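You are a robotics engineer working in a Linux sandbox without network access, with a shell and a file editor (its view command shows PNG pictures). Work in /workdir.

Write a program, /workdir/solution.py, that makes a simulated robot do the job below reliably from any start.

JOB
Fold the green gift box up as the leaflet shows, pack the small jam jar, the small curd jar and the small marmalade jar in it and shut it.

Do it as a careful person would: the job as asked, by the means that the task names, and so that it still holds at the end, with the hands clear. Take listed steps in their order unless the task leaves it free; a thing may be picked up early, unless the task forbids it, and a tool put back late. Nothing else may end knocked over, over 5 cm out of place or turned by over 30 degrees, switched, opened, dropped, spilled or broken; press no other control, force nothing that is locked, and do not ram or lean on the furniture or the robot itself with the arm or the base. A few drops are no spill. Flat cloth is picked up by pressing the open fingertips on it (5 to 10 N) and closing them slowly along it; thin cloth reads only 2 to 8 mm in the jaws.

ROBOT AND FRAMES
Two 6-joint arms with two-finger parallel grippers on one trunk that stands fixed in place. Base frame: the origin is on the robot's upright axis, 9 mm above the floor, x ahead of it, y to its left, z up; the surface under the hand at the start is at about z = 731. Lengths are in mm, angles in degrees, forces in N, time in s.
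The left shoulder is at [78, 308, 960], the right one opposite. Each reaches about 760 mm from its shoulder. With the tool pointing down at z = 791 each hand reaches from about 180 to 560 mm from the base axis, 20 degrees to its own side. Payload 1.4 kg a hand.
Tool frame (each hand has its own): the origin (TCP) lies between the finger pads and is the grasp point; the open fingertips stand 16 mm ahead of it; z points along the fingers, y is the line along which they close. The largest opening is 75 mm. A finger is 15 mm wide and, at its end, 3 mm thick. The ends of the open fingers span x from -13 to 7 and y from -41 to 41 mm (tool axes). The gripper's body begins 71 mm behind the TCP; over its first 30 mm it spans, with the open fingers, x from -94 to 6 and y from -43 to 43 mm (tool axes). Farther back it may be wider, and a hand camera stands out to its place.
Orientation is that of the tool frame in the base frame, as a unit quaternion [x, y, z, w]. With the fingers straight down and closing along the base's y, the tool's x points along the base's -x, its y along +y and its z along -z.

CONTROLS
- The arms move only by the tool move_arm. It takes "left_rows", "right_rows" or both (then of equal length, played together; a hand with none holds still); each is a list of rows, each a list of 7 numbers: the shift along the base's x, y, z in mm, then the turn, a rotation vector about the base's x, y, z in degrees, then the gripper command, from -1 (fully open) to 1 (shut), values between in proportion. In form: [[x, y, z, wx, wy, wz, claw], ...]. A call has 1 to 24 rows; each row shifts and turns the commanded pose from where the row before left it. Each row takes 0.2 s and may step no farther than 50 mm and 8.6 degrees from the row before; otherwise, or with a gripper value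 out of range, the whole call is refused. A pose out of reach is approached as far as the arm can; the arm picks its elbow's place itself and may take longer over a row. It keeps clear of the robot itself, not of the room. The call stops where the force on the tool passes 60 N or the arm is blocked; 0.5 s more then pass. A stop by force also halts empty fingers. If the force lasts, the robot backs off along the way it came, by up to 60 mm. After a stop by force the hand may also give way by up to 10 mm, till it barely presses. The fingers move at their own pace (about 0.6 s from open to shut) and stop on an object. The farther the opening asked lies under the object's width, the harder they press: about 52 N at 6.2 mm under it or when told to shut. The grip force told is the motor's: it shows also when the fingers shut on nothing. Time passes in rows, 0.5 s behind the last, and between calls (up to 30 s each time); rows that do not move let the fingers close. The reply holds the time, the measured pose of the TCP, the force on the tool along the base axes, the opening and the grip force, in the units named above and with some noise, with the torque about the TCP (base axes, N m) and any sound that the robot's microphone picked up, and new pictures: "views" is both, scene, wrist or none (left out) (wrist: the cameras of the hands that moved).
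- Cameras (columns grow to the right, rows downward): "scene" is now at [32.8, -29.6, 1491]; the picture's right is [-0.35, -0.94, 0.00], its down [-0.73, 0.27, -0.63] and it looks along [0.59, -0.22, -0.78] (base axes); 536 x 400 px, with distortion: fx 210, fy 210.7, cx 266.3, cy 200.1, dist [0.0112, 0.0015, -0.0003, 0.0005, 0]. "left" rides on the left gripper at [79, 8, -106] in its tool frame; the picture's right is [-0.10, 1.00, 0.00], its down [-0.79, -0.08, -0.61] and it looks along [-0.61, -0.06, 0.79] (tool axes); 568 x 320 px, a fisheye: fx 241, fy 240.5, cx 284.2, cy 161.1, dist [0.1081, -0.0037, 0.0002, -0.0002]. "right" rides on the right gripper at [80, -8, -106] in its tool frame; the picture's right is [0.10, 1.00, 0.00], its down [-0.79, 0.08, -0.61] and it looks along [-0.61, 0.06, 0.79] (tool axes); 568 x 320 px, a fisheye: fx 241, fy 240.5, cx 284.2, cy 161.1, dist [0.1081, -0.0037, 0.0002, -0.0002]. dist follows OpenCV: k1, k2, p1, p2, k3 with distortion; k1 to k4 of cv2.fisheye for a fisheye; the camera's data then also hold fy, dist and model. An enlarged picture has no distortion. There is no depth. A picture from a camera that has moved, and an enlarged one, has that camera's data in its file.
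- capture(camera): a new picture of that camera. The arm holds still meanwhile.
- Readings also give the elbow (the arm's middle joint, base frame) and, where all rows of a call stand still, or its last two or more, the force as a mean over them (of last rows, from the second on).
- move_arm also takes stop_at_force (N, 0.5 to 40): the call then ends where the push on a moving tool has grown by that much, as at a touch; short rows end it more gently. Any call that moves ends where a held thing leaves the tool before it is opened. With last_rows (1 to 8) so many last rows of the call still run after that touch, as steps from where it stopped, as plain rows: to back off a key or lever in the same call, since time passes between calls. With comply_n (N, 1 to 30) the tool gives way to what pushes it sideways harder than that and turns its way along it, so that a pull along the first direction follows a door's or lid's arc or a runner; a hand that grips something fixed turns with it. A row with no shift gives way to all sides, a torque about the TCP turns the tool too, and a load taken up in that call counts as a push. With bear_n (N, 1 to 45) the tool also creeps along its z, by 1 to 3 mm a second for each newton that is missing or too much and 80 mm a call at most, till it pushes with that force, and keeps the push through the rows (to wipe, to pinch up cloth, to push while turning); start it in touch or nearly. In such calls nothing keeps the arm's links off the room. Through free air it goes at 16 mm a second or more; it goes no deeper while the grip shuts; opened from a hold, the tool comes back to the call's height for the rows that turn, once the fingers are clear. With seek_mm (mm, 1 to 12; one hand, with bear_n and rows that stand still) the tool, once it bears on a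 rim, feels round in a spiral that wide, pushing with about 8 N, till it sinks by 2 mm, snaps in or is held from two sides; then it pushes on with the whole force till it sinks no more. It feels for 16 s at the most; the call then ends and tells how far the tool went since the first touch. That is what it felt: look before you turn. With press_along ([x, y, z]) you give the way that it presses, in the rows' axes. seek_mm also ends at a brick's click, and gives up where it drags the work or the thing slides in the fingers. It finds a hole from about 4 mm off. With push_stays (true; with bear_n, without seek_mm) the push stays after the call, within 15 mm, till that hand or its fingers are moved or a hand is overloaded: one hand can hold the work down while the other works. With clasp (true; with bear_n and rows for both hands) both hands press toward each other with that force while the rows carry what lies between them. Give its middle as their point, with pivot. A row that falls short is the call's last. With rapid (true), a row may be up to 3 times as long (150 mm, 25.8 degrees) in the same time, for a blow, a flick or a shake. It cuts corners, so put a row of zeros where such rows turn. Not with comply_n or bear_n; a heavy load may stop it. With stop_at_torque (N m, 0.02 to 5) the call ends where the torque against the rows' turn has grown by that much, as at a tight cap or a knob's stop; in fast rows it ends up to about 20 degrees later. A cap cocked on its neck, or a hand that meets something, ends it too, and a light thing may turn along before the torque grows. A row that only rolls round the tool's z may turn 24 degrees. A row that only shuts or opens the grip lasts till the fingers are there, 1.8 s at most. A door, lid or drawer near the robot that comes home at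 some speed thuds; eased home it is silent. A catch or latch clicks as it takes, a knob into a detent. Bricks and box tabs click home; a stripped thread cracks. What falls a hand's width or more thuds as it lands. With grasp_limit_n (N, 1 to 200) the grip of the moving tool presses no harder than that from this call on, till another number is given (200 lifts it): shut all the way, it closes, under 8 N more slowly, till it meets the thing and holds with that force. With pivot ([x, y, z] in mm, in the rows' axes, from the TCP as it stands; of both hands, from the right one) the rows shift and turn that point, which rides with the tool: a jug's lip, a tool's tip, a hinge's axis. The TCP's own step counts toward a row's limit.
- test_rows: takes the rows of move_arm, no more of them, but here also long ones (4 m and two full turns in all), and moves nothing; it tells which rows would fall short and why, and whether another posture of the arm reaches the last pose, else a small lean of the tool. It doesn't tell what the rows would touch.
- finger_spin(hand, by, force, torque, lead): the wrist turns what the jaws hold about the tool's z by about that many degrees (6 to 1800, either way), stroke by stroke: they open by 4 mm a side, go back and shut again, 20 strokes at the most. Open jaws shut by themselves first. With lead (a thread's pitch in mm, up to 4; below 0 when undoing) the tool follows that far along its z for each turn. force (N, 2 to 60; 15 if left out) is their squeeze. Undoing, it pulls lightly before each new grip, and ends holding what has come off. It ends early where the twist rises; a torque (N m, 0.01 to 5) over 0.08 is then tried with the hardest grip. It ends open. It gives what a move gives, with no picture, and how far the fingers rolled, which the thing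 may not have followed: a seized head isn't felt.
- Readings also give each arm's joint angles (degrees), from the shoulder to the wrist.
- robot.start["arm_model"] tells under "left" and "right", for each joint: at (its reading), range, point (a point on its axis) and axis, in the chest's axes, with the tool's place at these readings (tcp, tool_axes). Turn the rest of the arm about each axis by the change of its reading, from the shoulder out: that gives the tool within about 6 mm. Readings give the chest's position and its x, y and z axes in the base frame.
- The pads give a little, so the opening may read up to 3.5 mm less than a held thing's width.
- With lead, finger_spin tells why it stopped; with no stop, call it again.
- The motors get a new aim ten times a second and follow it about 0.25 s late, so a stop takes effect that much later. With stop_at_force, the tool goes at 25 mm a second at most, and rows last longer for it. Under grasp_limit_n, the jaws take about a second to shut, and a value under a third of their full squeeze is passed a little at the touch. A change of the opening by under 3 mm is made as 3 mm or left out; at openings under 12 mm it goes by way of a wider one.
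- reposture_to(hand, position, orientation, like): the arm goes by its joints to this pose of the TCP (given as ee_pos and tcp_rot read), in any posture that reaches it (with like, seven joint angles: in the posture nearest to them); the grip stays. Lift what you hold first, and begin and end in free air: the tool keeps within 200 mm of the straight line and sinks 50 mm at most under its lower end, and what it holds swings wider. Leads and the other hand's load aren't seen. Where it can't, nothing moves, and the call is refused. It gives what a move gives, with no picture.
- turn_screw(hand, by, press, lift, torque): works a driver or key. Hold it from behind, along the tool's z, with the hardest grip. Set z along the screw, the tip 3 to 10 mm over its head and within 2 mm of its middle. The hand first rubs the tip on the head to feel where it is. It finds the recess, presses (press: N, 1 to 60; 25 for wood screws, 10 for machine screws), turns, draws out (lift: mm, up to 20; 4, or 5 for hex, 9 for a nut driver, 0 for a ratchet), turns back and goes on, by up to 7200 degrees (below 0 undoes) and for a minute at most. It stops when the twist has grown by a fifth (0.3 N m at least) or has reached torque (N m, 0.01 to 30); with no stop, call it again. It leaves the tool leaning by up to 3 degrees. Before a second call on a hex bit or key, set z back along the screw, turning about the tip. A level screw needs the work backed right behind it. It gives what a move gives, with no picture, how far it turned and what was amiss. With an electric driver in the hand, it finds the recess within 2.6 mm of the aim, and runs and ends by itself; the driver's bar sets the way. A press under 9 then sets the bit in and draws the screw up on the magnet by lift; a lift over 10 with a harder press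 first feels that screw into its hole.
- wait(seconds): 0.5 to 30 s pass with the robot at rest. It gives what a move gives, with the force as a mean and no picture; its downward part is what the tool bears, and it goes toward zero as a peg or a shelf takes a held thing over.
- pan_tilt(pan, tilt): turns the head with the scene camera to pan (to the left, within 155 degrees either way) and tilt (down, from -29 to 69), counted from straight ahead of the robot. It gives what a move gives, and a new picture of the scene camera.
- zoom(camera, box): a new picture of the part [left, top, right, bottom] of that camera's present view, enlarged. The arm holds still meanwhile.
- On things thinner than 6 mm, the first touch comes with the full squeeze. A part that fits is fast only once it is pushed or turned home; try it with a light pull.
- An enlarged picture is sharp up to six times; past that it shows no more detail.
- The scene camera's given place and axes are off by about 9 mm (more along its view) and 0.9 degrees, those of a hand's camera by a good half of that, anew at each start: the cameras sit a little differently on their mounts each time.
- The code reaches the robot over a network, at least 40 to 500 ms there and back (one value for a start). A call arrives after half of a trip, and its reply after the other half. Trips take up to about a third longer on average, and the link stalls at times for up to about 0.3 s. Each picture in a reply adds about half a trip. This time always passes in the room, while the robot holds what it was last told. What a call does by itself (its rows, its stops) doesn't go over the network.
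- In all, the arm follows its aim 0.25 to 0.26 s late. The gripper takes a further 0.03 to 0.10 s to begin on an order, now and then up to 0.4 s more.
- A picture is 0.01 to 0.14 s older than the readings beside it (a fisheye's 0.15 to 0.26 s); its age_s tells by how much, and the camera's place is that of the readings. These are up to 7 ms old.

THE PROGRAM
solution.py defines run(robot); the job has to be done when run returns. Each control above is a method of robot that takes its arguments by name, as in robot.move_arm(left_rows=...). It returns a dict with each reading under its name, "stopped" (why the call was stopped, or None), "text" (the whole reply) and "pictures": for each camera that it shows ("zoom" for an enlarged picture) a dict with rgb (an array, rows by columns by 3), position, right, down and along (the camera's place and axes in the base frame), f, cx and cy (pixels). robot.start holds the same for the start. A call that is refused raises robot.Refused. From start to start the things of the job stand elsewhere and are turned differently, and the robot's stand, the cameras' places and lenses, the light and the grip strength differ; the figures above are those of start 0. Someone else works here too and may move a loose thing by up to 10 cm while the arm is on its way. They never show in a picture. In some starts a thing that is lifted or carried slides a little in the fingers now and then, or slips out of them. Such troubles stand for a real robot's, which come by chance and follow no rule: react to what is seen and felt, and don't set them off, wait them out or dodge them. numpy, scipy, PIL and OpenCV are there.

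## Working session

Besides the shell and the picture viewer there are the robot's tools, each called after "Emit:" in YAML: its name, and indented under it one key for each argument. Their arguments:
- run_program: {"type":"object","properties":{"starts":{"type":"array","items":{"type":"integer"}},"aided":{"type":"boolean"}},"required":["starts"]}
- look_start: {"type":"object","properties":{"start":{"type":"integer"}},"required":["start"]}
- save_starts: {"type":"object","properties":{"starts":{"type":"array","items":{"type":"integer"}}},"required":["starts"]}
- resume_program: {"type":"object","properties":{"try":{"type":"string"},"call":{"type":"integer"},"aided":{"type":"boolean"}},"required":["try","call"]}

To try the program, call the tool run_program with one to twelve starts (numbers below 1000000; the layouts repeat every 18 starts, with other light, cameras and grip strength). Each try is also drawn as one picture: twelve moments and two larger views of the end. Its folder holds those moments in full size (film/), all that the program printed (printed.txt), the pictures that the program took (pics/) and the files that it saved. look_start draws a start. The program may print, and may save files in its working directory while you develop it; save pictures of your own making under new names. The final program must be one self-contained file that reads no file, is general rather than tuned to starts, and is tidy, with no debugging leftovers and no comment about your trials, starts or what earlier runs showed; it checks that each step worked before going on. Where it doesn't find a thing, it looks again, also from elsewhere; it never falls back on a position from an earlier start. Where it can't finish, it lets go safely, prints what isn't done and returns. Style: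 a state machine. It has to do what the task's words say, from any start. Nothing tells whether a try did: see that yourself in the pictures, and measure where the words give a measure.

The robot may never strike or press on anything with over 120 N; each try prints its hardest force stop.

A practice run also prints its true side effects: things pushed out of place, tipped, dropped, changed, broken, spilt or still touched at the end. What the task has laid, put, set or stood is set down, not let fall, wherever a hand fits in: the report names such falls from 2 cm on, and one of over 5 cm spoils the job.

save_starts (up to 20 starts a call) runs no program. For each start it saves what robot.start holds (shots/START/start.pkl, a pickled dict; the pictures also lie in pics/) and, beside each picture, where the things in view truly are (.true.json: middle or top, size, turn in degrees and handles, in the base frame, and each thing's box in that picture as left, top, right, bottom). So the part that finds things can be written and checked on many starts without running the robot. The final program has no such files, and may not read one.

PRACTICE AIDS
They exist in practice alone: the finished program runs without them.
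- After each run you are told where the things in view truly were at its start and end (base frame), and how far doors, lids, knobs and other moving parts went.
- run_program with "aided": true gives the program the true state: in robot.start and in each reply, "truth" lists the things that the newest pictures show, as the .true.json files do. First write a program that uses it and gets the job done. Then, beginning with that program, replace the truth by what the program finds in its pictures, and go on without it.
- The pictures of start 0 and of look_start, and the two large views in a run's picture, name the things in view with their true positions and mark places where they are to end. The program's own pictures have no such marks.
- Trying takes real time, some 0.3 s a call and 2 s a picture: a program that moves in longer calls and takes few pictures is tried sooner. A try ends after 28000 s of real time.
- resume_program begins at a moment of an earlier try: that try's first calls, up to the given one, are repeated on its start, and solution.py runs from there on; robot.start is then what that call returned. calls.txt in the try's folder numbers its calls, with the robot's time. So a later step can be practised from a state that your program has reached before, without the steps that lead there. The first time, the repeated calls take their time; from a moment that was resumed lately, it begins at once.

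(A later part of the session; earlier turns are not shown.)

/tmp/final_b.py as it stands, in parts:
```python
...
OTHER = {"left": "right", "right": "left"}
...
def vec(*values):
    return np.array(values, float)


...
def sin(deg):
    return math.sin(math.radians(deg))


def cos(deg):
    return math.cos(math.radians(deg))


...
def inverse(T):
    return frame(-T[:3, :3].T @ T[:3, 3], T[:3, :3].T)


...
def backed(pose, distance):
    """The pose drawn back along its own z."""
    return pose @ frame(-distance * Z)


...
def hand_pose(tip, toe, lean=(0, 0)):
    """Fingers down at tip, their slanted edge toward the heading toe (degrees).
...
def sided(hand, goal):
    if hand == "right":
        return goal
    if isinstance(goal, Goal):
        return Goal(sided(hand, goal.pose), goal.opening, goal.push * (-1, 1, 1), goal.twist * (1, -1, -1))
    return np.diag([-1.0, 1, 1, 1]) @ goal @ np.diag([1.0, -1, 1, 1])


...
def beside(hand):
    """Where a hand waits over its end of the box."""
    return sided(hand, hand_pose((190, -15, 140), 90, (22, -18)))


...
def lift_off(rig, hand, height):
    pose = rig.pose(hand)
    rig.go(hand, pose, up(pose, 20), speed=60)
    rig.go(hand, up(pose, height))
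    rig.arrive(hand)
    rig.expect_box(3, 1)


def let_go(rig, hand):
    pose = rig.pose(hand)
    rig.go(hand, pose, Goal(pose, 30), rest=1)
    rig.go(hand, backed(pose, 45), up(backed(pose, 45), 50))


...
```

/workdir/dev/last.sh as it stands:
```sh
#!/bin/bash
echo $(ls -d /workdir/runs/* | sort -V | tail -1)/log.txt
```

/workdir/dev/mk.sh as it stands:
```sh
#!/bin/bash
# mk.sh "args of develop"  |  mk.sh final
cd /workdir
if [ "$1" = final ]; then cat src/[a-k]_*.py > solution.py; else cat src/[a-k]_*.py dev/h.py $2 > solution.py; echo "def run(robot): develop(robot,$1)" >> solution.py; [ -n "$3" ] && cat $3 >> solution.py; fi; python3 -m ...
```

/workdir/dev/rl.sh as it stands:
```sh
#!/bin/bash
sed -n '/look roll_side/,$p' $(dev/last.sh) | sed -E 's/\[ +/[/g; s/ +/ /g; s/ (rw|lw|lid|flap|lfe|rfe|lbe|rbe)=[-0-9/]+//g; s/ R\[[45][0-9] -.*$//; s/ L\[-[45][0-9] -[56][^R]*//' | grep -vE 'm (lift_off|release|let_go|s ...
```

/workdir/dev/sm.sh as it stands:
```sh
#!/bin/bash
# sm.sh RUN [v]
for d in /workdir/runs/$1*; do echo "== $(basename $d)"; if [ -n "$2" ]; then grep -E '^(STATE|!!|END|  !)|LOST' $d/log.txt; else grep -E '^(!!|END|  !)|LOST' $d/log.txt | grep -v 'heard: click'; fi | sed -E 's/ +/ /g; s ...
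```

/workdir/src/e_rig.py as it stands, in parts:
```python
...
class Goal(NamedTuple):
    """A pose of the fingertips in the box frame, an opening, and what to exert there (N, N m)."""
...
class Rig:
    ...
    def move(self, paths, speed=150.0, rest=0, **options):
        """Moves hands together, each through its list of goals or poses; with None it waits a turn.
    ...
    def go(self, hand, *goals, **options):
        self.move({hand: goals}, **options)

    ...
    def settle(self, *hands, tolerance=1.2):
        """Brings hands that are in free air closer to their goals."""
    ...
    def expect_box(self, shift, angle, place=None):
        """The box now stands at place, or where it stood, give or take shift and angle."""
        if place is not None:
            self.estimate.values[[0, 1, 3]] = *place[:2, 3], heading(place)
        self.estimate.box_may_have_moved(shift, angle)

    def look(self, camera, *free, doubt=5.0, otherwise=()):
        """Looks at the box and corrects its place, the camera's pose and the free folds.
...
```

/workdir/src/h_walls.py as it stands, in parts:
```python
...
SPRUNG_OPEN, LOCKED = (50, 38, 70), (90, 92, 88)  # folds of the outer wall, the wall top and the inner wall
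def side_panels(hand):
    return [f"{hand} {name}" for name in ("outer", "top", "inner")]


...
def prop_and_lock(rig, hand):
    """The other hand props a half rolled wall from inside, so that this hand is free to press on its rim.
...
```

```bash
cd /workdir; for r in 171 173 174 175 176 177 178; do echo "=== $r"; diff <(sed -n '/^def pull_back_upright/,/^def lock_side/p' /tmp/final_b.py) <(sed -n '/^def pull_back_upright/,/^def lock_side/p' runs/${r}_start59/solution.py) | grep '^[<>]' | cut -c1-140 | head -24; dev/sm.sh $r | tail -2; done 2>&1 | head -150
```

```text
=== 171
> def astride_side(hand, x, z, lean, span, push=(0, 0), opening=None):
>     """The outer fingertip is at (x, z). A level push aims at the holding hand, lest the box turn."""
>     middle = vec(x - span / 2 * cos(lean), np.interp(lean, (30, 60), (3, -7)), z + span / 2 * sin(lean))
>     pose = about(middle, lean * Y) @ hand_pose(middle, 90, (0, -22))
>     return sided(hand, Goal(pose, opening or span, vec(push[0], 0.2 * min(0, push[0]), push[1])))
> 
> 
<     def astride(x, z, lean, span, push=(0, 0), opening=None):
<         """The outer fingertip is at (x, z). A level push aims at the holding hand, lest the box turn."""
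<         middle = vec(x - span / 2 * cos(lean), np.interp(lean, (30, 60), (3, -7)), z + span / 2 * sin(lean))
<         pose = about(middle, lean * Y) @ hand_pose(middle, 90, (0, -22))
<         return sided(hand, Goal(pose, opening or span, vec(push[0], 0.2 * min(0, push[0]), push[1])))
< 
<         goals = [astride(*step) for step in steps]
>         goals = [astride_side(hand, *step) for step in steps]
<     rig.travel({hand: astride(255, 110, 55, 45)})
<     rig.go(hand, astride(245, 22, 62, 40), astride(200, 18, 62, 40))
>     rig.travel({hand: astride_side(hand, 255, 110, 55, 45)})
>     rig.go(hand, astride_side(hand, 245, 22, 62, 40), astride_side(hand, 200, 18, 62, 40))
> 
> 
> def roll_side_again(rig, hand):
>     """For a wall that has sprung open: one hand bears on its top while the other pushes its inner half home."""
>     other = OTHER[hand]
!! roll the left side wall in: the left outer panel stands at 52 degrees.
END 441 State.RECOVER box 404 -1 -95 li=64 lt=39 lfe=86 lbe=80 lid=-36 lo=49 front=78 flap=8 back=78 cpu 18
=== 173
>     A wall that has sprung open again gets a second, tighter stroke over its top.
<     other = OTHER[hand]
>     other, sprung = OTHER[hand], rig.folds[f"{hand} inner"] > 40
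>     if sprung:
>         for step in ((96, 47, 62, 56, (-1.5, -0.5)), (96, 50, 64, 32, (-1.5, -0.5)), (95, 49, 48, 31, (-3.8, -6)),
>                      (95, 49, 32, 28, (-1.8, -9))):
>             work([step], speed=60, rest=1)
!! roll the left side wall in: the left outer panel stands at 52 degrees.
END 546 State.RECOVER box 416 -5 -90 rfe=89 front=85 rbe=87 li=73 ro=27 lt=39 lfe=89 cpu 90
=== 174
> def force_tab_home(rig, hand):
>     """While one hand keeps the wall's top, the other pushes the inner wall to its slot. The first then presses it in."""
>     other, rim = OTHER[hand], sided(hand, hand_pose((84, 0, 66), 40, (8, -10)))
> 
>     def inside(x, z, outward=0, down=0):
>         return sided(hand, Goal(hand_pose((x, -12, z), 90, (-42, -20)), 0, vec(outward, 0, -down)))
> 
>     let_go(rig, other)
>     rig.go(other, inside(-20, 125), inside(28, 50), speed=100)
>     rig.go(other, inside(45, 34), inside(62, 26, 1), inside(74, 18, 1.5), inside(81, 4, 2, 3), inside(81, 4, 4, 14),
>            speed=40, rest=1)
>     pose = rig.pose(hand)
>     rig.go(hand, pose, Goal(pose, 45), backed(pose, 55), Goal(shifted(rim, 0, 0, 35), 0), up(rim, 10), speed=100)
>     rig.settle(hand)
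>     rig.go(hand, Goal(rim, push=-2 * Z), Goal(rim, push=-22 * Z), speed=30, rest=1)
>     rig.go(other, inside(81, 8, 6), speed=40, rest=2)
>     rig.go(other, inside(70, 10), inside(28, 50), inside(-20, 125), beside(other), speed=100)
>     lift_off(rig, hand, 60)
>     rig.folds.update(zip(side_panels(hand), LOCKED))
>     rig.expect_box(8, 4)
> 
> 
<     other = OTHER[hand]
>     other, sprung = OTHER[hand], rig.folds[f"{hand} inner"] > 40
!! roll the left side wall in: the left outer panel stands at 53 degrees.
END 460 State.RECOVER box 402 -2 -86 li=72 lt=42 lid=-36 lfe=89 lbe=80 flap=8 lo=52 front=84 back=81 cpu 15
=== 175
> def force_tab_home(rig, hand):
>     """While one hand keeps the wall's top, the other pushes the inner wall to its slot. The first then presses it in."""
>     other, rim = OTHER[hand], hand_pose((84, 0, 66), 40, (8, -10))
> 
>     def on_rim(inward, down, height=0):
>         return sided(hand, Goal(up(rim, height), 0, -vec(inward, 0, down)))
> 
>     def inside(x, z, outward=0, down=0):
>         return sided(hand, Goal(hand_pose((x, -12, z), 90, (-42, -20)), 0, vec(outward, 0, -down)))
> 
>     let_go(rig, other)
>     rig.go(other, inside(-20, 125), inside(28, 50), speed=100)
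>     rig.go(other, inside(45, 34), inside(62, 26, 1), inside(74, 18, 1.5), inside(81, 4, 2, 3), inside(81, 4, 4, 14),
>            speed=40, rest=1)
>     pose = rig.pose(hand)
>     rig.go(hand, pose, Goal(pose, 45), backed(pose, 55), on_rim(0, 0, 35), on_rim(0, 0, 10), speed=100)
>     rig.settle(hand, tolerance=2)
>     rig.go(hand, on_rim(0, 2), on_rim(1, 11), speed=30)
>     for outward, down in ((7, 11), (10, 22)):
>         rig.move({hand: [on_rim(0.4 * outward, down)], other: [inside(82, 16, outward)]}, speed=30, rest=2)
>     rig.move({hand: [on_rim(0, 15)], other: [inside(70, 16), inside(28, 50), inside(-20, 125), beside(other)]}, speed=100)
>     lift_off(rig, hand, 60)
>     rig.folds.update(zip(side_panels(hand), LOCKED))
>     rig.expect_box(8, 4)
!! roll the left side wall in: the box doesn't look as it should.
END 455 State.RECOVER box 401 50 -99 lid=-36 li=72 flap=8 front=81 lfe=85 lt=33 back=81 lbe=80 lo=52 cpu 20
=== 176
> def force_tab_home(rig, hand):
>     """The other hand takes over a half rolled wall from inside, so that this hand is free to press on its rim.
> 
>     That hand stands on one finger and spreads the other against the inner wall, which doesn't shove the box.
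>     """
>     other = OTHER[hand]
> 
>     def on_rim(z, down=0):
>         return sided(hand, Goal(hand_pose((84, 0, z), 40, (8, -10)), 0, -down * vec(0.1, 0, 1)))
> 
>     def inside(x, z, push=(0, 0), span=14):
>         pose = hand_pose((x + span / 2 * cos(42), -12, z + span / 2 * sin(42)), 90, (-42, -20))
>         return sided(hand, Goal(pose, span, vec(push[0], 0, push[1])))
> 
>     let_go(rig, other)
>     way_in = [inside(-30, 115), inside(18, 42)]
>     rig.go(other, *way_in, speed=100)
>     rig.go(other, inside(35, 27), inside(52, 19, (1, 0)), inside(64, 12, (1.5, 0)), inside(72, 4, (3, -2)),
>            inside(72, 4, (2, -22)), speed=40, rest=1)
>     pose = rig.pose(hand)
>     rig.go(hand, pose, Goal(pose, 45), backed(pose, 55), on_rim(100), on_rim(77), speed=100)
>     rig.settle(hand, tolerance=2)
>     rig.go(hand, on_rim(66, 2), on_rim(66, 12), speed=30)
>     rig.go(other, inside(72, 4, (2, -22), 24), rest=2)
!! roll the left side wall in: the left outer panel stands at 52 degrees.
END 457 State.RECOVER box 399 0 -88 li=71 lt=39 lid=-36 lfe=89 lbe=80 flap=8 lo=52 front=84 back=81 cpu 15
=== 177
> def prop_and_lock(rig, hand):
>     """The other hand props a half rolled wall from inside, so that this hand is free to lock it.
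> 
>     The prop stands on one finger and spreads the other against the inner wall, which doesn't shove the box.
>     """
>     other, lean = OTHER[hand], 46
> 
>     def prop(x, z, outward=0.0, down=0, span=14):
>         pose = hand_pose((x + span / 2 * cos(lean), -10, z + span / 2 * sin(lean)), 90, (-lean, -20))
>         return sided(hand, Goal(pose, span, vec(outward, 0, -down)))
> 
>     let_go(rig, other)
>     way_in = [prop(-30, 115), prop(12, 46)]
>     rig.go(other, *way_in, speed=100)
>     rig.go(other, prop(32, 27), prop(52, 19, 1), prop(64, 12, 1.5), prop(72, 4, 3, 2), prop(72, 4, 2, 22),
>            speed=40, rest=1)
>     pose = rig.pose(hand)
>     rig.move({hand: [pose, Goal(pose, 45), backed(pose, 55)], other: [prop(72, 4, 2, 22, 26)]}, speed=100)
>     rig.folds.update(zip(side_panels(hand), (90, 60, 120)))
>     rig.expect_box(6, 3)
>     lock_side(rig, hand, 22)
>     rig.go(other, prop(62, 8), *way_in[::-1], beside(other), speed=100)
>     rig.expect_box(5, 2)
> 
!! roll the left side wall in: the box doesn't look as it should.
END 516 State.RECOVER box 417 19 -93 front=84 li=72 lfe=89 back=78 rfe=89 lbe=80 lid=-37 lo=52 lt=27 rbe=86 cpu 76
=== 178
> def prop_and_lock(rig, hand):
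>     """The other hand props a half rolled wall from inside, so that this hand is free to lock it.
> 
>     The prop stands on one finger and spreads the other against the inner wall, which doesn't shove the box.
```

```bash
cd /workdir && sed -n '/^class Rig/,$p' src/e_rig.py | head -230; sed -n 1,30p src/c_arm.py
```

```text
class Rig:
    """The robot, moved and watched in the frame of the box."""

    def __init__(self, robot):
        self.robot = robot
        self.reply = robot.start
        self.estimate = Estimate()
        self.folds = dict.fromkeys(PANELS, 0.0)
        self.aim = {hand: self.reading(hand) for hand in HANDS}
        self.opening = {hand: self.width(hand) for hand in HANDS}
        self.goal = dict.fromkeys(HANDS)
        self.wanted = {hand: joints_for(hand, self.aim[hand]) for hand in HANDS}
        self.lead = {hand: np.zeros(6) for hand in HANDS}
        self.trim = {hand: np.zeros(6) for hand in HANDS}
        pictures = robot.start["pictures"]
        self.gains = {camera: white_balance(Picture(data)) for camera, data in pictures.items()}
        pictures = {camera: Picture(data, self.gains[camera]) for camera, data in pictures.items()}
        self.card = card_greenness(pictures.values())
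        self.overview = pictures["scene"]
        self.nominal_mount = {hand: inverse(self.reading(hand)) @ pictures[hand].pose for hand in HANDS}
        self.mount = {hand: calibrate_mount(pictures[hand], self.nominal_mount[hand], self.width(hand))[0]
                      for hand in HANDS}

    def call(self, control, **arguments):
        try:
            reply = getattr(self.robot, control)(**arguments)
        except self.robot.Refused as refusal:
            raise Trouble(f"{control} was refused: {refusal}") from refusal
        if "left_ee_pos" in reply:
            self.reply = reply
        return reply

    # -- what the arms feel

    def reading(self, hand):
        axes = Rotation.from_quat(self.reply[f"{hand}_tcp_rot"]).as_matrix()
        return frame(self.reply[f"{hand}_ee_pos"], axes) @ TIP

    def width(self, hand):
        return self.reply[f"{hand}_grip_width"]

    @property
    def box(self):
        return self.estimate.box()

    def pose_at(self, hand, read):
        """The hand's true pose in the box frame at a reading."""
        return inverse(self.box) @ nudged(self.estimate.true_pose(hand, read), self.trim[hand])

    def pose(self, hand):
        return self.pose_at(hand, self.reading(hand))

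    def lag(self, hand):
        """From the fingertips to their goal."""
        return self.goal[hand].pose[:3, 3] - self.pose(hand)[:3, 3]

    # -- moving

    def joints(self, hand, pose):
        """The joint readings at which the hand truly has the pose, leant a little where the arm needs it."""
        pose = nudged(self.box @ pose, -self.trim[hand])
        across = unit(np.cross(pose[:3, 3] - SHOULDER[hand], Z))
        for lean, axis in itertools.product(sorted(range(-12, 13, 2), key=abs), (across, 0.75 * Z)):
            q = joints_for(hand, self.estimate.reading_for(hand, about(pose[:3, 3], lean * axis) @ pose))
            if q is not None and np.all((LOWEST < q) & (q < HIGHEST)) and q[2] > FOREARM_BEND + 18:
                return q
        raise Trouble(f"the {hand} hand can't reach its place")

    def aim_for(self, hand, goal):
        """What to command so that the soft joints, led by their friction, meet the goal."""
        q = self.joints(hand, goal.pose)
        step, self.wanted[hand] = q - self.wanted[hand], q
        self.lead[hand] += np.minimum(abs(step), 1) * (np.sign(step) * FRICTION - self.lead[hand])
        levers, axes = tip_levers(hand, q) @ self.box[:3, :3]
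        return link_frames(hand, q + self.lead[hand] + (levers @ goal.push + axes @ goal.twist) / STIFFNESS)[-1]

    def move(self, paths, speed=150.0, rest=0, **options):
        """Moves hands together, each through its list of goals or poses; with None it waits a turn.

        rest is a number of still rows at the end; options go to move_arm.
        """
        tracks = {hand: [(self.aim[hand], self.opening[hand])] for hand in paths}
        for goals in itertools.zip_longest(*paths.values()):
            legs, count = {}, 1
            for hand, goal in zip(paths, goals):
                aim, opening = before = tracks[hand][-1]
                if goal is not None:
                    goal = self.goal[hand] = as_goal(goal)
                    aim, opening = self.aim_for(hand, goal), opening if goal.opening is None else goal.opening
                legs[hand] = (*before, aim, opening)
                change = difference(aim, before[0])
                count = max(count, math.ceil(np.linalg.norm(change[:3]) / (0.2 * speed)),
                            math.ceil(np.linalg.norm(change[3:]) / min(7.0, speed / 10)))
            for hand, (a, was, b, now) in legs.items():
                tracks[hand] += [(between(a, b, t), was + (now - was) * t) for t in np.arange(1, count + 1) / count]
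        steps = [dict(zip(paths, step)) for step in zip(*[track[1:] + track[-1:] * rest for track in tracks.values()])]
        while steps:
            steps = self.play(steps, options)

    def play(self, steps, options):
        """Sends the first of the steps, each an aim and an opening for some hands, and returns those still to be made."""
        rows = {f"{hand}_rows": [] for hand in steps[0]}
        for step in steps[:MOST_ROWS]:
            for hand, (aim, self.opening[hand]) in step.items():
                before = self.aim[hand] @ inverse(TIP)
                change = difference(aim @ inverse(TIP), before)
                change /= max(1, np.linalg.norm(change[:3]) / 49, np.linalg.norm(change[3:]) / 8.5)
                claw = np.clip(1 - 2 * self.opening[hand] / FULL_OPENING, -1, 1)
                rows[f"{hand}_rows"].append(np.round([*change, claw], 4).tolist())
                self.aim[hand] = nudged(before, change) @ TIP
        reply = self.call("move_arm", **rows, **options)
        if reply["stopped"]:
            return self.after_stop(steps, reply["stopped"])
        short = re.search(r"(left|right) hand out of reach.*?row (\d+).*?short by ([\d.]+) mm", reply["text"])
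        return self.after_shortfall(steps, short[1], int(short[2]), float(short[3])) if short else steps[MOST_ROWS:]

    def pressing(self, hand):
        return self.goal[hand] is not None and self.goal[hand].push.any()

    def after_stop(self, steps, reason):
        """A stop resets the aims of both arms, so that a hand which was pressing has to take up its push again."""
        lost_touch = re.search(r"row (\d+).*left the tool", reason)
        count = max(1, int(lost_touch[1]) - 1) if lost_touch else 1
        idle = {hand: (self.aim[hand], self.opening[hand]) for hand in HANDS if hand not in steps[0]}
        for hand, (aim, _) in (idle | steps[count - 1]).items():
            self.aim[hand] = between(self.reading(hand), aim, LOAD_LEFT if lost_touch else 0)
        require(lost_touch, f"a move was stopped: {reason}")
        if any(map(self.pressing, idle)):
            return [idle | step for step in 3 * [steps[count - 1]] + steps[count:]]
        return steps[count:]

    def after_shortfall(self, steps, hand, count, distance):
        """A call ends with the row in which a hand falls short."""
        for side, (aim, opening) in steps[count - 1].items():
            self.aim[side], self.opening[side] = aim, opening
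        if not self.pressing(hand):
            self.aim[hand] = self.reading(hand)
        require(distance < 10, f"the {hand} hand can't reach its place")
        return steps[count:]

    def go(self, hand, *goals, **options):
        self.move({hand: goals}, **options)

    def travel(self, goals, **options):
        """Takes hands through free air to their goals, turning each joint evenly and without sinking."""
        paths = {}
        for hand, goal in goals.items():
            ends = self.pose(hand), as_goal(goal).pose
            postures = np.linspace(joints_for(hand, self.reading(hand)), self.joints(hand, ends[1]), 5)[1:-1]
            poses = [self.pose_at(hand, link_frames(hand, q)[-1]) for q in postures]
            lowest = min(end[2, 3] for end in ends)
            paths[hand] = [up(pose, max(0, lowest - pose[2, 3])) for pose in poses] + [goal]
        self.move(paths, speed=200, **options)
        for hand in goals:
            self.arrive(hand)

    def arrive(self, hand):
        """Where a hand comes to rest in free air tells how far the robot's aim has drifted from the one kept here."""
        drift = difference(self.reading(hand), link_frames(hand, self.wanted[hand])[-1])
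        size = np.linalg.norm(drift[:3])
        self.aim[hand] = nudged(self.aim[hand], drift * np.interp(size, (2, 8), (0.25, 0.9)))
        require(size < 30, f"something is in the {hand} arm's way")

    def settle(self, *hands, tolerance=1.2):
        """Brings hands that are in free air closer to their goals."""
        for _ in range(4):
            off = [hand for hand in hands if np.linalg.norm(self.lag(hand)) > tolerance]
            if not off:
                return
            require(max(np.linalg.norm(self.lag(hand)) for hand in off) < 20, "something is in a hand's way")
            for hand in off:
                self.wanted[hand] = self.joints(hand, self.goal[hand].pose)
                self.lead[hand] += np.clip(self.wanted[hand] - joints_for(hand, self.reading(hand)), -1.5, 1.5)
            self.move({hand: [self.goal[hand]] for hand in off})

    # -- looking

    def picture(self, camera, control="capture", **arguments):
        if control != "pan_tilt":
            arguments["camera"] = camera
        if camera in HANDS:
            time.sleep(PICTURE_AGE)
        pictures = self.call(control, **arguments)["pictures"]
        return Picture(pictures["zoom" if control == "zoom" else camera], self.gains[camera], self.card)

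    def close_up(self, points):
        """The head camera's enlarged picture of points in the base frame."""
        whole = self.overview
        pixels = whole.project(carry(inverse(self.head_camera(whole)), points))
        corners = np.clip([pixels.min(0) - 8, pixels.max(0) + 8], 0, (whole.width, whole.height))
        return self.picture("scene", "zoom", box=corners.astype(int).ravel().tolist())

    def head_camera(self, picture):
        return self.estimate.true_pose("scene", picture.pose)

    def view(self, camera):
        """A new picture, and its camera's true pose."""
        picture = self.picture(camera)
        if camera == "scene":
            return picture, self.head_camera(picture)
        return picture, self.box @ self.pose(camera) @ self.mount[camera]

    def expect_box(self, shift, angle, place=None):
        """The box now stands at place, or where it stood, give or take shift and angle."""
        if place is not None:
            self.estimate.values[[0, 1, 3]] = *place[:2, 3], heading(place)
        self.estimate.box_may_have_moved(shift, angle)

    def look(self, camera, *free, doubt=5.0, otherwise=()):
        """Looks at the box and corrects its place, the camera's pose and the free folds.

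        otherwise lists other folds that the box may have instead of the believed ones.
        """
        if camera == "scene":
            picture = self.close_up(carry(self.box, np.concatenate(box_outlines(self.folds))))
            read, mount = picture.pose, np.eye(4)
        else:
            picture = self.picture(camera)
            read, mount = picture.pose @ inverse(self.nominal_mount[camera]), self.mount[camera]
        doubts = {name: 2.0 for name, angle in self.folds.items() if angle} | dict.fromkeys(free, doubt)

        def view_of(values):
            return inverse(self.estimate.box(values)) @ self.estimate.true_pose(camera, read, values) @ mount

        def trial(folds):
            def fit(pose, prior):
                whole = np.diag(np.r_[np.zeros(6), list(doubts.values())] ** 2)
                whole[:6, :6] = prior
                return fit_box(picture, pose, folds, list(doubts), whole)
            return (*self.estimate.updated(view_of, fit), folds)


# ---------------------------------------------------------------- arms
# A hand's pose is the frame of its fingertips: the tool's axes, with the
# origin midway between the ends of the fingers.

TIP = frame((0.5, 0, 15.5))
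FULL_OPENING = 75.0
HAND_CORNERS = [(x, side * y, z) for side in (-1, 1) for x, y, z in (
    (0, 41, 0), (-94, 44, -84), (0, 60, -70), (-138, 28, -130), (-138, 28, -205), (106, 23, -113))]
SHOULDER = {"left": vec(60, 300, 960), "right": vec(60, -300, 960)}
SHOULDER_OUT, UPPER_ARM, FOREARM, FOREARM_BEND, WRIST_LINK = 20.0, 264.0, 252.2, 13.76, 74.0
WRIST_TO_TIP = vec(44.0, 0, 166.0) + TIP[:3, 3]
LOWEST = vec(-140, -88, 2, -88, -88, -118)
HIGHEST = vec(140, 118, 175, 88, 88, 118)
STIFFNESS = np.radians(vec(80, 80, 80, 10, 10, 10))  # N m for each degree that a joint gives
FRICTION = vec(0.15, 0.33, 0.3, 0.25, 0.25, 0.2)  # degrees that a joint trails its aim


def joints_for(hand, pose):
    """Swing, shoulder, elbow, pitch, yaw and roll for a pose; None if it is too far."""
    axes = pose[:3, :3]
    wrist = pose[:3, 3] - axes @ WRIST_TO_TIP - SHOULDER[hand]
    swing = math.degrees(math.atan2(wrist[1], wrist[0]))
    back = turn(-swing * Z)
    wrist, axes = back @ wrist, back @ axes
    pitch = math.degrees(math.atan2(axes[0, 2], axes[2, 2])) % 360
    yaw = math.degrees(math.asin(np.clip(-axes[1, 2], -1, 1)))
    rest = (turn(pitch * Y) @ turn(yaw * X)).T @ axes
    roll = math.degrees(math.atan2(rest[1, 0], rest[0, 0]))
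```

```bash
cd /workdir && sed -n '/^def require_rolled/,/^def /p;/^def lift_off/,/^def /p;/^def let_go/,/^def /p' src/*.py; sed -n '/def look/,/^def /p' src/e_rig.py | tail -22; grep -E 'LOST|look' runs/177_start59/log.txt | sed -E 's/ +/ /g' | cut -c1-190 | head -8
python3 - <<'E'
p='src/h_walls.py';s=open(p).read()
a=s.index('def prop_and_lock');b=s.index('def roll_side')
s=s[:a]+'''def prop_and_lock(rig, hand):
    """The other hand props a half rolled wall from inside, so that this hand is free to press on its rim.

    The prop stands on one finger and spreads the other against the inner wall, till the tab is over its slot.
    """
    other, lean, stood = OTHER[hand], 42, rig.box

    def on_rim(z, down=0):
        return sided(hand, Goal(hand_pose((85, 0, z), 35, (10, -8)), 0, -down * vec(0.1, 0, 1)))

    def prop(x, z, outward=0.0, down=0, span=28):
        pose = hand_pose((x + span / 2 * cos(lean), -12, z + span / 2 * sin(lean)), 90, (-lean, -20))
        goal = sided(hand, Goal(pose, span, vec(outward, 0, -down)))
        return goal._replace(pose=inverse(rig.box) @ stood @ goal.pose)

    let_go(rig, other)
    rig.go(other, prop(-36, 110), prop(0, 46), speed=100)
    rig.go(other, prop(20, 22), prop(42, 10, 1), prop(60, 4, 2.5, 1), prop(60, 4, 2, 22), speed=40, rest=1)
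    pose = rig.pose(hand)
    rig.go(hand, pose, Goal(pose, 45), backed(pose, 55), on_rim(100), speed=100)
    rig.folds.update(zip(side_panels(hand), (90, 48, 115)))
    rig.expect_box(8, 3)
    rig.look(hand, *side_panels(hand))
    rig.go(hand, on_rim(77), speed=100)
    rig.settle(hand, tolerance=2)
    span = np.clip(14 + (83 - abs(rig.pose(other)[0, 3])) / cos(lean), 36, 70)
    rig.move({hand: [on_rim(68, 3)], other: [prop(60, 4, 2, 22, span)]}, speed=30, rest=1)
    rig.go(hand, on_rim(66, 22), speed=30, rest=2)
    rig.go(other, prop(60, 4, 2, 22, span - 8), prop(45, 8), speed=25)
    rig.go(other, prop(0, 46), prop(-36, 110), beside(other), speed=100)
    lift_off(rig, hand, 60)
    rig.folds.update(zip(side_panels(hand), LOCKED))
    rig.expect_box(8, 4)


'''+s[b:]
open(p,'w').write(s)
E
echo "TRACE.update(prop_and_lock='left')" > /tmp/x.py; dev/mk.sh "resume=('170_start59',407),until='RIGHT_ROLL',most=1" /tmp/x.py
```

```text
def lift_off(rig, hand, height):
    pose = rig.pose(hand)
    rig.go(hand, pose, up(pose, 20), speed=60)
    rig.go(hand, up(pose, height))
    rig.arrive(hand)
    rig.expect_box(3, 1)


def let_go(rig, hand):
def let_go(rig, hand):
    pose = rig.pose(hand)
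    rig.go(hand, pose, Goal(pose, 30), rest=1)
    rig.go(hand, backed(pose, 45), up(backed(pose, 45), 50))


def require_card(rig, hand):
def require_rolled(rig, hand):
    rig.look(hand, *side_panels(hand), otherwise=[dict(zip(side_panels(hand), SPRUNG_OPEN))])
    require_fold(rig, f"{hand} outer", 78, 102)


def raise_side(rig, hand):
        if max(found.share for _, _, found, _ in trials) < 0.7:
            self.expect_box(10, 5)
            trials += map(trial, shapes)
        estimate, pose, found, folds = max(trials, key=merit)
        if found.share < 0.5:
            raise Trouble("the box doesn't look as it should")
        self.estimate, self.folds = estimate, folds
        for name, change in zip(doubts, found.change[6:]):
            self.folds[name] += change
        if camera in HANDS:
            self.trim[camera] = difference(self.box @ pose @ inverse(mount), estimate.true_pose(camera, read))
        return found

    def glance(self, hand, *free, place=None, otherwise=()):
        """Reads folds with a hand that is bent by its load. Returns the box's rough place, which isn't kept."""
        kept = copy.deepcopy((self.estimate, self.trim))
        self.expect_box(6, 2, place)
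        try:
            self.look(hand, *free, doubt=8, otherwise=otherwise)
            return self.box
        finally:
            self.estimate, self.trim = kept
 414 look pinch_front r #0 146/165 err[-3.4 3.2] -0.8 front=84/85
 418 look roll_side l #1 118/145 err[3. 4.2] -0.7 front=86/88 back=79/80 lo=52/51 lt=38/38 li=65/64
 435 look require_rolled l #3 72/93 err[-1.8 1.4] -0.8 lbe=81/90 lo=90/90 lt=60/56 li=120/121
 448 LOST require_rolled #7 [(58, 128), (49, 219), (57, 148), (54, 221)] box 402 0 -86 li=120 lo=90 lfe=90 lt=57 lbe=90 front=84 back=79 lid=-41 rfe=89 rbe=87
!! Trying to roll the left side wall in: the box doesn't look as it should.
 459 look search_box s #11 465/517 err[-1. 3.9] -0.8 back=75 lo=52/52 lt=33/27 li=64/71
 463 look pinch_front r #16 130/161 err[-2. 3.4] -0.8 front=84/84
 469 look turn_box r #17 124/146 err[-1. 1.8] -1.3 front=83/85 back=76/76 lid=-37/-38
```

Emit:
resume_program:
  try: "170_start59"
  call: 407
  aided: true

```text
start 59: the program ran to its end; ended at 757 s after 45 calls; force stops 0; side effects: none; picture: runs/183_start59/film.png
truly, at the start (base frame, mm): green gift box middle [425.0, 128.0, 737.0], turned 39.0 degrees; small jam jar middle [357.0, 434.0, 755.0], turned 6.0 degrees; green gift box inside top [422.0, 131.0, 738.0], turned 39.0 degrees; small curd jar middle [539.0, 411.0, 755.0], turned 66.0 degrees; small marmalade jar middle [448.0, -106.0, 755.0], turned -112.0 degrees; green gift box left inner wall middle [274.0, 7.0, 737.0], turned to -0.0 degrees (shut 90.0, open 0.0); green gift box left wall top middle [300.0, 28.0, 737.0], turned to -0.0 degrees (shut 90.0, open 0.0); green gift box left outer wall middle [327.0, 50.0, 737.0], turned to -0.0 degrees (shut 90.0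, open 0.0); green gift box left front ear middle [388.0, -6.0, 737.0], turned to -0.0 degrees (shut 90.0, open 0.0); green gift box lid middle [321.0, 256.0, 737.0], turned to -0.0 degrees (shut 90.0, open 0.0); green gift box right lid wing middle [403.0, 322.0, 737.0], turned to 0.0 degrees (shut 90.0, open 0.0); green gift box tuck flap middle [273.0, 317.0, 737.0], turned to -0.0 degrees (shut 90.0, open 0.0); green gift box left back ear middle [286.0, 121.0, 737.0], turned to 0.0 degrees (shut 90.0, open 0.0); green gift box back wall middle [372.0, 193.0, 737.0], turned to -0.0 degrees (shut 90.0, open 0.0); green gift box right back ear middle [461.0, 262.0, 737.0], turned to 0.0 degrees (shut 90.0, open 0.0); green gift box left lid wing middle [240.0, 190.0, 737.0], turned to 0.0 degrees (shut 90.0, open 0.0)
truly, at the end (base frame, mm): green gift box middle [401.0, -1.0, 737.0], turned -87.0 degrees; small jam jar middle [357.0, 434.0, 755.0], turned 6.0 degrees; green gift box inside top [405.0, -1.0, 738.0], turned -87.0 degrees; small curd jar middle [539.0, 411.0, 755.0], turned 66.0 degrees; small marmalade jar middle [626.0, -274.0, 755.0], turned -137.0 degrees; green gift box left inner wall middle [395.0, 102.0, 802.0], turned to 72.5 degrees (shut 90.0, open 0.0); green gift box left lid wing middle [492.0, 109.0, 834.0], turned to -1.3 degrees (shut 90.0, open 0.0); green gift box left wall top middle [394.0, 131.0, 790.0], turned to 39.1 degrees (shut 90.0, open 0.0); green gift box lid middle [497.0, 4.0, 834.0], turned to -36.1 degrees (shut 90.0, open 0.0); green gift box left front ear middle [364.0, 87.0, 769.0], turned to 89.2 degrees (shut 90.0, open 0.0); green gift box left back ear middle [430.0, 94.0, 770.0], turned to 79.6 degrees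 (shut 90.0, open 0.0); green gift box left outer wall middle [395.0, 112.0, 762.0], turned to 51.6 degrees (shut 90.0, open 0.0); green gift box tuck flap middle [549.0, 7.0, 892.0], turned to 7.7 degrees (shut 90.0, open 0.0); green gift box front wall middle [347.0, -4.0, 768.0], turned to 84.5 degrees (shut 90.0, open 0.0); green gift box back wall middle [457.0, 2.0, 768.0], turned to 81.2 degrees (shut 90.0, open 0.0); green gift box right inner wall middle [411.0, -183.0, 784.0], turned to 1.2 degrees (shut 90.0, open 0.0)
truly, parts that move: green gift box left inner wall turns from 90 (shut) to 0 (open) degrees: -0 at the start, -0 to 122.1 on the way, 72.5 at the end; green gift box left wall top turns from 90 (shut) to 0 (open) degrees: -0 at the start, -0 to 69.4 on the way, 39.1 at the end; green gift box left outer wall turns from 90 (shut) to 0 (open) degrees: -0 at the start, -0 to 90.5 on the way, 51.6 at the end; green gift box left front ear turns from 90 (shut) to 0 (open) degrees: -0 at the start, -0 to 90.1 on the way, 89.2 at the end; green gift box lid turns from 90 (shut) to 0 (open) degrees: -0 at the start, -36.1 to -0 on the way, -36.1 at the end; green gift box right lid wing turns from 90 (shut) to 0 (open) degrees: 0 at the start, 0 to 0 on the way, 0 at the end; green gift box tuck flap turns from 90 (shut) to 0 (open) degrees: -0 at the start, -0 to 7.7 on the way, 7.7 at the end; green gift box left back ear turns from 90 (shut) to 0 (open) degrees: 0 at the start, 0 to 90.1 on the way, 79.6 at the end
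Trying to roll the left side wall in: the left outer panel stands at 53 degrees.
```

```bash
cd /workdir; dev/rl.sh | grep -E 'prop_and_lock|>|click|!!|END' | head -40
```

```text
 422 m prop_and_lock R[-11 -10 55] lag[0 -2 0] F[-1 0 0] w27.4
 > 423 box 401 -7 -86 lt=38 li=99 lo=86 front=85 back=80
 425 m prop_and_lock R[-69 -19 4] lag[-2 7 9] F[-1 -1 -19] w28.3
 > 426 box 401 -1 -87 lt=49 li=121 lo=90 front=84 back=80
 427 m prop_and_lock L[-84 0 101] lag[-1 0 -1] F[0 0 -1] w0.0
 > 428 box 401 -1 -87 li=121 lo=90 lt=49 front=84 back=80
 429 look prop_and_lock l #3 78/105 err[-2.8 2.9] -0.8 lo=91/90 lt=48/49 li=115/121
 430 m prop_and_lock L[-84 -1 76] lag[-1 1 1] F[0 0 -1] w0.0
 > 431 box 401 -1 -87 lt=49 li=121 lo=90 front=84 back=80
 432 m prop_and_lock L[-86 -3 68] lag[1 3 0] F[1 0 -5] w0.0 R[-66 -16 7] lag[-4 8 10] F[-1 -1 -19] w37.2
 > 433 box 401 -1 -87 lt=55 li=122 lo=90 front=85 back=80
 434 m prop_and_lock L[-86 -4 65] lag[1 4 1] F[3 0 -23] w0.0
 > 435 box 401 -1 -87 lt=69 li=110 lo=90 front=85 back=81
 437 m prop_and_lock R[-52 -7 20] lag[1 0 -3] F[0 -1 2] w28.6
 > 438 box 401 -1 -87 lt=69 li=110 lo=90 front=85 back=81
 439 m prop_and_lock R[189 -12 139] lag[1 -3 1] F[1 -1 3] w28.6
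 > 440 box 401 -1 -87 lt=69 li=109 lo=90 front=85 back=81
!! Trying to roll the left side wall in: the left outer panel stands at 53 degrees.
END 452 State.RECOVER box 401 -1 -87 li=72 lt=39 lo=52 front=84 back=81 cpu 19
```

```bash
cd /workdir && python3 - <<'E'
p='src/h_walls.py';s=open(p).read()
a=s.index('    span = np.clip(14 + (83');b=s.index('    rig.go(other, prop(0, 46), prop(-36, 110), beside')
s=s[:a]+'''    touching = np.clip(14 + (83 - abs(rig.pose(other)[0, 3])) / cos(lean), 36, 60)
    for span in (touching + 7, touching + 14):
        rig.move({hand: [on_rim(68, 4)], other: [prop(60, 4, 2, 22, span)]}, speed=30, rest=1)
        rig.go(hand, on_rim(66, 22), speed=30, rest=2)
    rig.go(other, prop(60, 4, 2, 22, touching - 4), prop(45, 8), speed=25)
'''+s[b:]
open(p,'w').write(s)
E
dev/mk.sh "resume=('170_start59',407),until='RIGHT_ROLL',most=1" /tmp/x.py
```

```text
(no output)
```

Emit:
resume_program:
  try: "170_start59"
  call: 407
  aided: true

```text
start 59: the program ran to its end; ended at 764 s after 49 calls; force stops 0; side effects: none; picture: runs/184_start59/film.png
truly, at the start (base frame, mm): green gift box middle [425.0, 128.0, 737.0], turned 39.0 degrees; small jam jar middle [357.0, 434.0, 755.0], turned 6.0 degrees; green gift box inside top [422.0, 131.0, 738.0], turned 39.0 degrees; small curd jar middle [539.0, 411.0, 755.0], turned 66.0 degrees; small marmalade jar middle [448.0, -106.0, 755.0], turned -112.0 degrees; green gift box left inner wall middle [274.0, 7.0, 737.0], turned to -0.0 degrees (shut 90.0, open 0.0); green gift box left wall top middle [300.0, 28.0, 737.0], turned to -0.0 degrees (shut 90.0, open 0.0); green gift box left outer wall middle [327.0, 50.0, 737.0], turned to -0.0 degrees (shut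 90.0, open 0.0); green gift box left front ear middle [388.0, -6.0, 737.0], turned to -0.0 degrees (shut 90.0, open 0.0); green gift box lid middle [321.0, 256.0, 737.0], turned to -0.0 degrees (shut 90.0, open 0.0); green gift box right lid wing middle [403.0, 322.0, 737.0], turned to 0.0 degrees (shut 90.0, open 0.0); green gift box tuck flap middle [273.0, 317.0, 737.0], turned to -0.0 degrees (shut 90.0, open 0.0); green gift box left back ear middle [286.0, 121.0, 737.0], turned to 0.0 degrees (shut 90.0, open 0.0); green gift box back wall middle [372.0, 193.0, 737.0], turned to -0.0 degrees (shut 90.0, open 0.0); green gift box right back ear middle [461.0, 262.0, 737.0], turned to 0.0 degrees (shut 90.0, open 0.0); green gift box left lid wing middle [240.0, 190.0, 737.0], turned to 0.0 degrees (shut 90.0, open 0.0)
truly, at the end (base frame, mm): green gift box middle [401.0, 1.0, 737.0], turned -87.0 degrees; small jam jar middle [357.0, 434.0, 755.0], turned 6.0 degrees; green gift box inside top [405.0, 1.0, 738.0], turned -87.0 degrees; small curd jar middle [539.0, 411.0, 755.0], turned 66.0 degrees; small marmalade jar middle [626.0, -274.0, 755.0], turned -137.0 degrees; green gift box left inner wall middle [396.0, 102.0, 800.0], turned to 68.3 degrees (shut 90.0, open 0.0); green gift box left lid wing middle [489.0, 111.0, 835.0], turned to -1.3 degrees (shut 90.0, open 0.0); green gift box left wall top middle [394.0, 132.0, 790.0], turned to 46.8 degrees (shut 90.0, open 0.0); green gift box lid middle [494.0, 6.0, 836.0], turned to -35.9 degrees (shut 90.0, open 0.0); green gift box left front ear middle [364.0, 89.0, 769.0], turned to 89.2 degrees (shut 90.0, open 0.0); green gift box left back ear middle [429.0, 96.0, 769.0], turned to 80.9 degrees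 (shut 90.0, open 0.0); green gift box tuck flap middle [544.0, 9.0, 895.0], turned to 7.7 degrees (shut 90.0, open 0.0); green gift box left outer wall middle [395.0, 114.0, 762.0], turned to 51.8 degrees (shut 90.0, open 0.0); green gift box front wall middle [347.0, -2.0, 768.0], turned to 84.6 degrees (shut 90.0, open 0.0); green gift box back wall middle [456.0, 4.0, 768.0], turned to 83.0 degrees (shut 90.0, open 0.0); green gift box right inner wall middle [411.0, -181.0, 784.0], turned to 1.1 degrees (shut 90.0, open 0.0)
truly, parts that move: green gift box left inner wall turns from 90 (shut) to 0 (open) degrees: -0 at the start, -0 to 122.6 on the way, 68.3 at the end; green gift box left wall top turns from 90 (shut) to 0 (open) degrees: -0 at the start, -0 to 84.6 on the way, 46.8 at the end; green gift box left outer wall turns from 90 (shut) to 0 (open) degrees: -0 at the start, -0 to 90.4 on the way, 51.8 at the end; green gift box left front ear turns from 90 (shut) to 0 (open) degrees: -0 at the start, -0 to 90 on the way, 89.2 at the end; green gift box lid turns from 90 (shut) to 0 (open) degrees: -0 at the start, -35.9 to -0 on the way, -35.9 at the end; green gift box right lid wing turns from 90 (shut) to 0 (open) degrees: 0 at the start, 0 to 0 on the way, 0 at the end; green gift box tuck flap turns from 90 (shut) to 0 (open) degrees: -0 at the start, -0 to 7.7 on the way, 7.7 at the end; green gift box left back ear turns from 90 (shut) to 0 (open) degrees: 0 at the start, 0 to 90 on the way, 80.9 at the end
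Trying to roll the left side wall in: the left outer panel stands at 54 degrees.
```

```bash
cd /workdir; dev/rl.sh | grep -E 'prop_and_lock|>|click|!!|END' | head -40
```

```text
 422 m prop_and_lock R[-10 -12 54] lag[0 0 1] F[-1 0 0] w27.4
 > 423 box 402 -6 -86 lt=31 li=106 lo=87 front=85 back=79
 425 m prop_and_lock R[-66 -21 3] lag[-4 9 10] F[-3 0 -20] w26.3
 > 426 box 401 1 -87 lt=43 li=121 lo=90 front=84 back=79
 427 m prop_and_lock L[-85 0 100] lag[0 0 0] F[0 0 0] w0.0
 > 428 box 401 1 -87 li=121 lo=90 lt=43 front=84 back=79
 429 look prop_and_lock l #3 79/108 err[-2.2 2.4] -0.6 lo=91/90 lt=48/43 li=115/121
 430 m prop_and_lock L[-85 -1 76] lag[0 1 1] F[0 0 -1] w0.0
 > 431 box 401 1 -87 lt=43 li=121 lo=90 front=84 back=79
 432 m prop_and_lock L[-86 -3 68] lag[1 3 0] F[1 0 -6] w0.0 R[-62 -18 11] lag[-11 10 10] F[-6 0 -22] w49.3
 > 433 box 401 1 -87 lt=53 li=122 lo=90 front=85 back=79
 434 m prop_and_lock L[-88 -3 65] lag[3 3 1] F[3 0 -24] w0.0
 > 435 box 401 1 -87 lt=62 li=115 lo=90 front=85 back=79
 436 m prop_and_lock L[-86 -2 68] lag[1 2 0] F[1 0 -5] w0.0 R[-64 -17 13] lag[-12 9 10] F[-7 1 -22] w54.6
 > 437 box 401 1 -87 lt=63 li=117 lo=90 front=85 back=80
 438 m prop_and_lock L[-88 -3 65] lag[3 3 1] F[3 0 -23] w0.0
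 > 439 box 401 1 -87 lt=64 li=116 lo=90 front=85 back=80
 441 m prop_and_lock R[-51 -7 19] lag[2 -1 -1] F[1 -1 3] w29.7
 > 442 box 401 1 -87 lt=78 li=75 lo=90 front=85 back=82
 443 m prop_and_lock R[185 -11 140] lag[5 -4 0] F[2 -2 4] w29.7
 > 444 box 401 1 -87 lt=85 li=71 lo=90 front=85 back=83
!! Trying to roll the left side wall in: the left outer panel stands at 54 degrees.
END 456 State.RECOVER box 401 1 -87 li=68 lt=47 lo=52 front=85 back=83 cpu 21
```

```bash
cd /workdir && python3 - <<'E'
p='src/h_walls.py';s=open(p).read()
a=s.index('    for span in (touching + 7');b=s.index('    rig.go(other, prop(0, 46), prop(-36, 110), beside')
s=s[:a]+'''    rig.move({hand: [on_rim(68, 4)], other: [prop(60, 4, 2, 22, touching)]}, speed=30, rest=1)
    rig.go(hand, on_rim(66, 32), speed=30, rest=4)
    for more in (4, 0, 8, 4, 0, -4):
        rig.go(other, prop(60, 4, 2, 22, touching + more), speed=25, rest=3)
    rig.go(other, prop(45, 8), speed=25)
'''+s[b:]
s=s.replace("hand_pose((85, 0, z), 35, (10, -8)), 0, -down * vec(0.1, 0, 1)","hand_pose((85, 0, z), 30, (3, -8)), 0, -down * vec(0.07, 0, 1)")
open(p,'w').write(s)
E
dev/mk.sh "resume=('170_start59',407),until='RIGHT_ROLL',most=1" /tmp/x.py
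```

```text
(no output)
```

Emit:
resume_program:
  try: "170_start59"
  call: 407
  aided: true

```text
start 59: the program ran to its end; ended at 769 s after 57 calls; force stops 0; side effects: none; picture: runs/185_start59/film.png
truly, at the start (base frame, mm): green gift box middle [425.0, 128.0, 737.0], turned 39.0 degrees; small jam jar middle [357.0, 434.0, 755.0], turned 6.0 degrees; green gift box inside top [422.0, 131.0, 738.0], turned 39.0 degrees; small curd jar middle [539.0, 411.0, 755.0], turned 66.0 degrees; small marmalade jar middle [448.0, -106.0, 755.0], turned -112.0 degrees; green gift box left inner wall middle [274.0, 7.0, 737.0], turned to -0.0 degrees (shut 90.0, open 0.0); green gift box left wall top middle [300.0, 28.0, 737.0], turned to -0.0 degrees (shut 90.0, open 0.0); green gift box left outer wall middle [327.0, 50.0, 737.0], turned to -0.0 degrees (shut 90.0, open 0.0); green gift box left front ear middle [388.0, -6.0, 737.0], turned to -0.0 degrees (shut 90.0, open 0.0); green gift box lid middle [321.0, 256.0, 737.0], turned to -0.0 degrees (shut 90.0, open 0.0); green gift box right lid wing middle [403.0, 322.0, 737.0], turned to 0.0 degrees (shut 90.0, open 0.0); green gift box tuck flap middle [273.0, 317.0, 737.0], turned to -0.0 degrees (shut 90.0, open 0.0); green gift box left back ear middle [286.0, 121.0, 737.0], turned to 0.0 degrees (shut 90.0, open 0.0); green gift box back wall middle [372.0, 193.0, 737.0], turned to -0.0 degrees (shut 90.0, open 0.0); green gift box right back ear middle [461.0, 262.0, 737.0], turned to 0.0 degrees (shut 90.0, open 0.0); green gift box left lid wing middle [240.0, 190.0, 737.0], turned to 0.0 degrees (shut 90.0, open 0.0)
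truly, at the end (base frame, mm): green gift box middle [402.0, 0.0, 737.0], turned -87.0 degrees; small jam jar middle [357.0, 434.0, 755.0], turned 6.0 degrees; green gift box inside top [406.0, 0.0, 738.0], turned -87.0 degrees; small curd jar middle [539.0, 411.0, 755.0], turned 66.0 degrees; small marmalade jar middle [626.0, -274.0, 755.0], turned -137.0 degrees; green gift box left inner wall middle [397.0, 102.0, 801.0], turned to 73.2 degrees (shut 90.0, open 0.0); green gift box left lid wing middle [493.0, 109.0, 834.0], turned to -1.3 degrees (shut 90.0, open 0.0); green gift box left wall top middle [396.0, 132.0, 790.0], turned to 40.0 degrees (shut 90.0, open 0.0); green gift box lid middle [498.0, 4.0, 835.0], turned to -35.7 degrees (shut 90.0, open 0.0); green gift box left front ear middle [366.0, 89.0, 769.0], turned to 89.2 degrees (shut 90.0, open 0.0); green gift box left back ear middle [431.0, 95.0, 770.0], turned to 79.6 degrees (shut 90.0, open 0.0); green gift box tuck flap middle [549.0, 7.0, 893.0], turned to 7.7 degrees (shut 90.0, open 0.0); green gift box left outer wall middle [397.0, 113.0, 762.0], turned to 51.8 degrees (shut 90.0, open 0.0); green gift box front wall middle [347.0, -2.0, 768.0], turned to 84.5 degrees (shut 90.0, open 0.0); green gift box back wall middle [458.0, 2.0, 768.0], turned to 81.2 degrees (shut 90.0, open 0.0); green gift box right inner wall middle [410.0, -182.0, 784.0], turned to 1.1 degrees (shut 90.0, open 0.0)
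truly, parts that move: green gift box left inner wall turns from 90 (shut) to 0 (open) degrees: -0 at the start, -0 to 122.6 on the way, 73.2 at the end; green gift box left wall top turns from 90 (shut) to 0 (open) degrees: -0 at the start, -0 to 70.2 on the way, 40 at the end; green gift box left outer wall turns from 90 (shut) to 0 (open) degrees: -0 at the start, -0 to 90.5 on the way, 51.8 at the end; green gift box left front ear turns from 90 (shut) to 0 (open) degrees: -0 at the start, -0 to 90.9 on the way, 89.2 at the end; green gift box lid turns from 90 (shut) to 0 (open) degrees: -0 at the start, -35.8 to -0 on the way, -35.7 at the end; green gift box right lid wing turns from 90 (shut) to 0 (open) degrees: 0 at the start, 0 to 0 on the way, 0 at the end; green gift box tuck flap turns from 90 (shut) to 0 (open) degrees: -0 at the start, -0 to 7.7 on the way, 7.7 at the end; green gift box left back ear turns from 90 (shut) to 0 (open) degrees: 0 at the start, 0 to 107.3 on the way, 79.6 at the end
Trying to roll the left side wall in: the left outer panel stands at 53 degrees.
```

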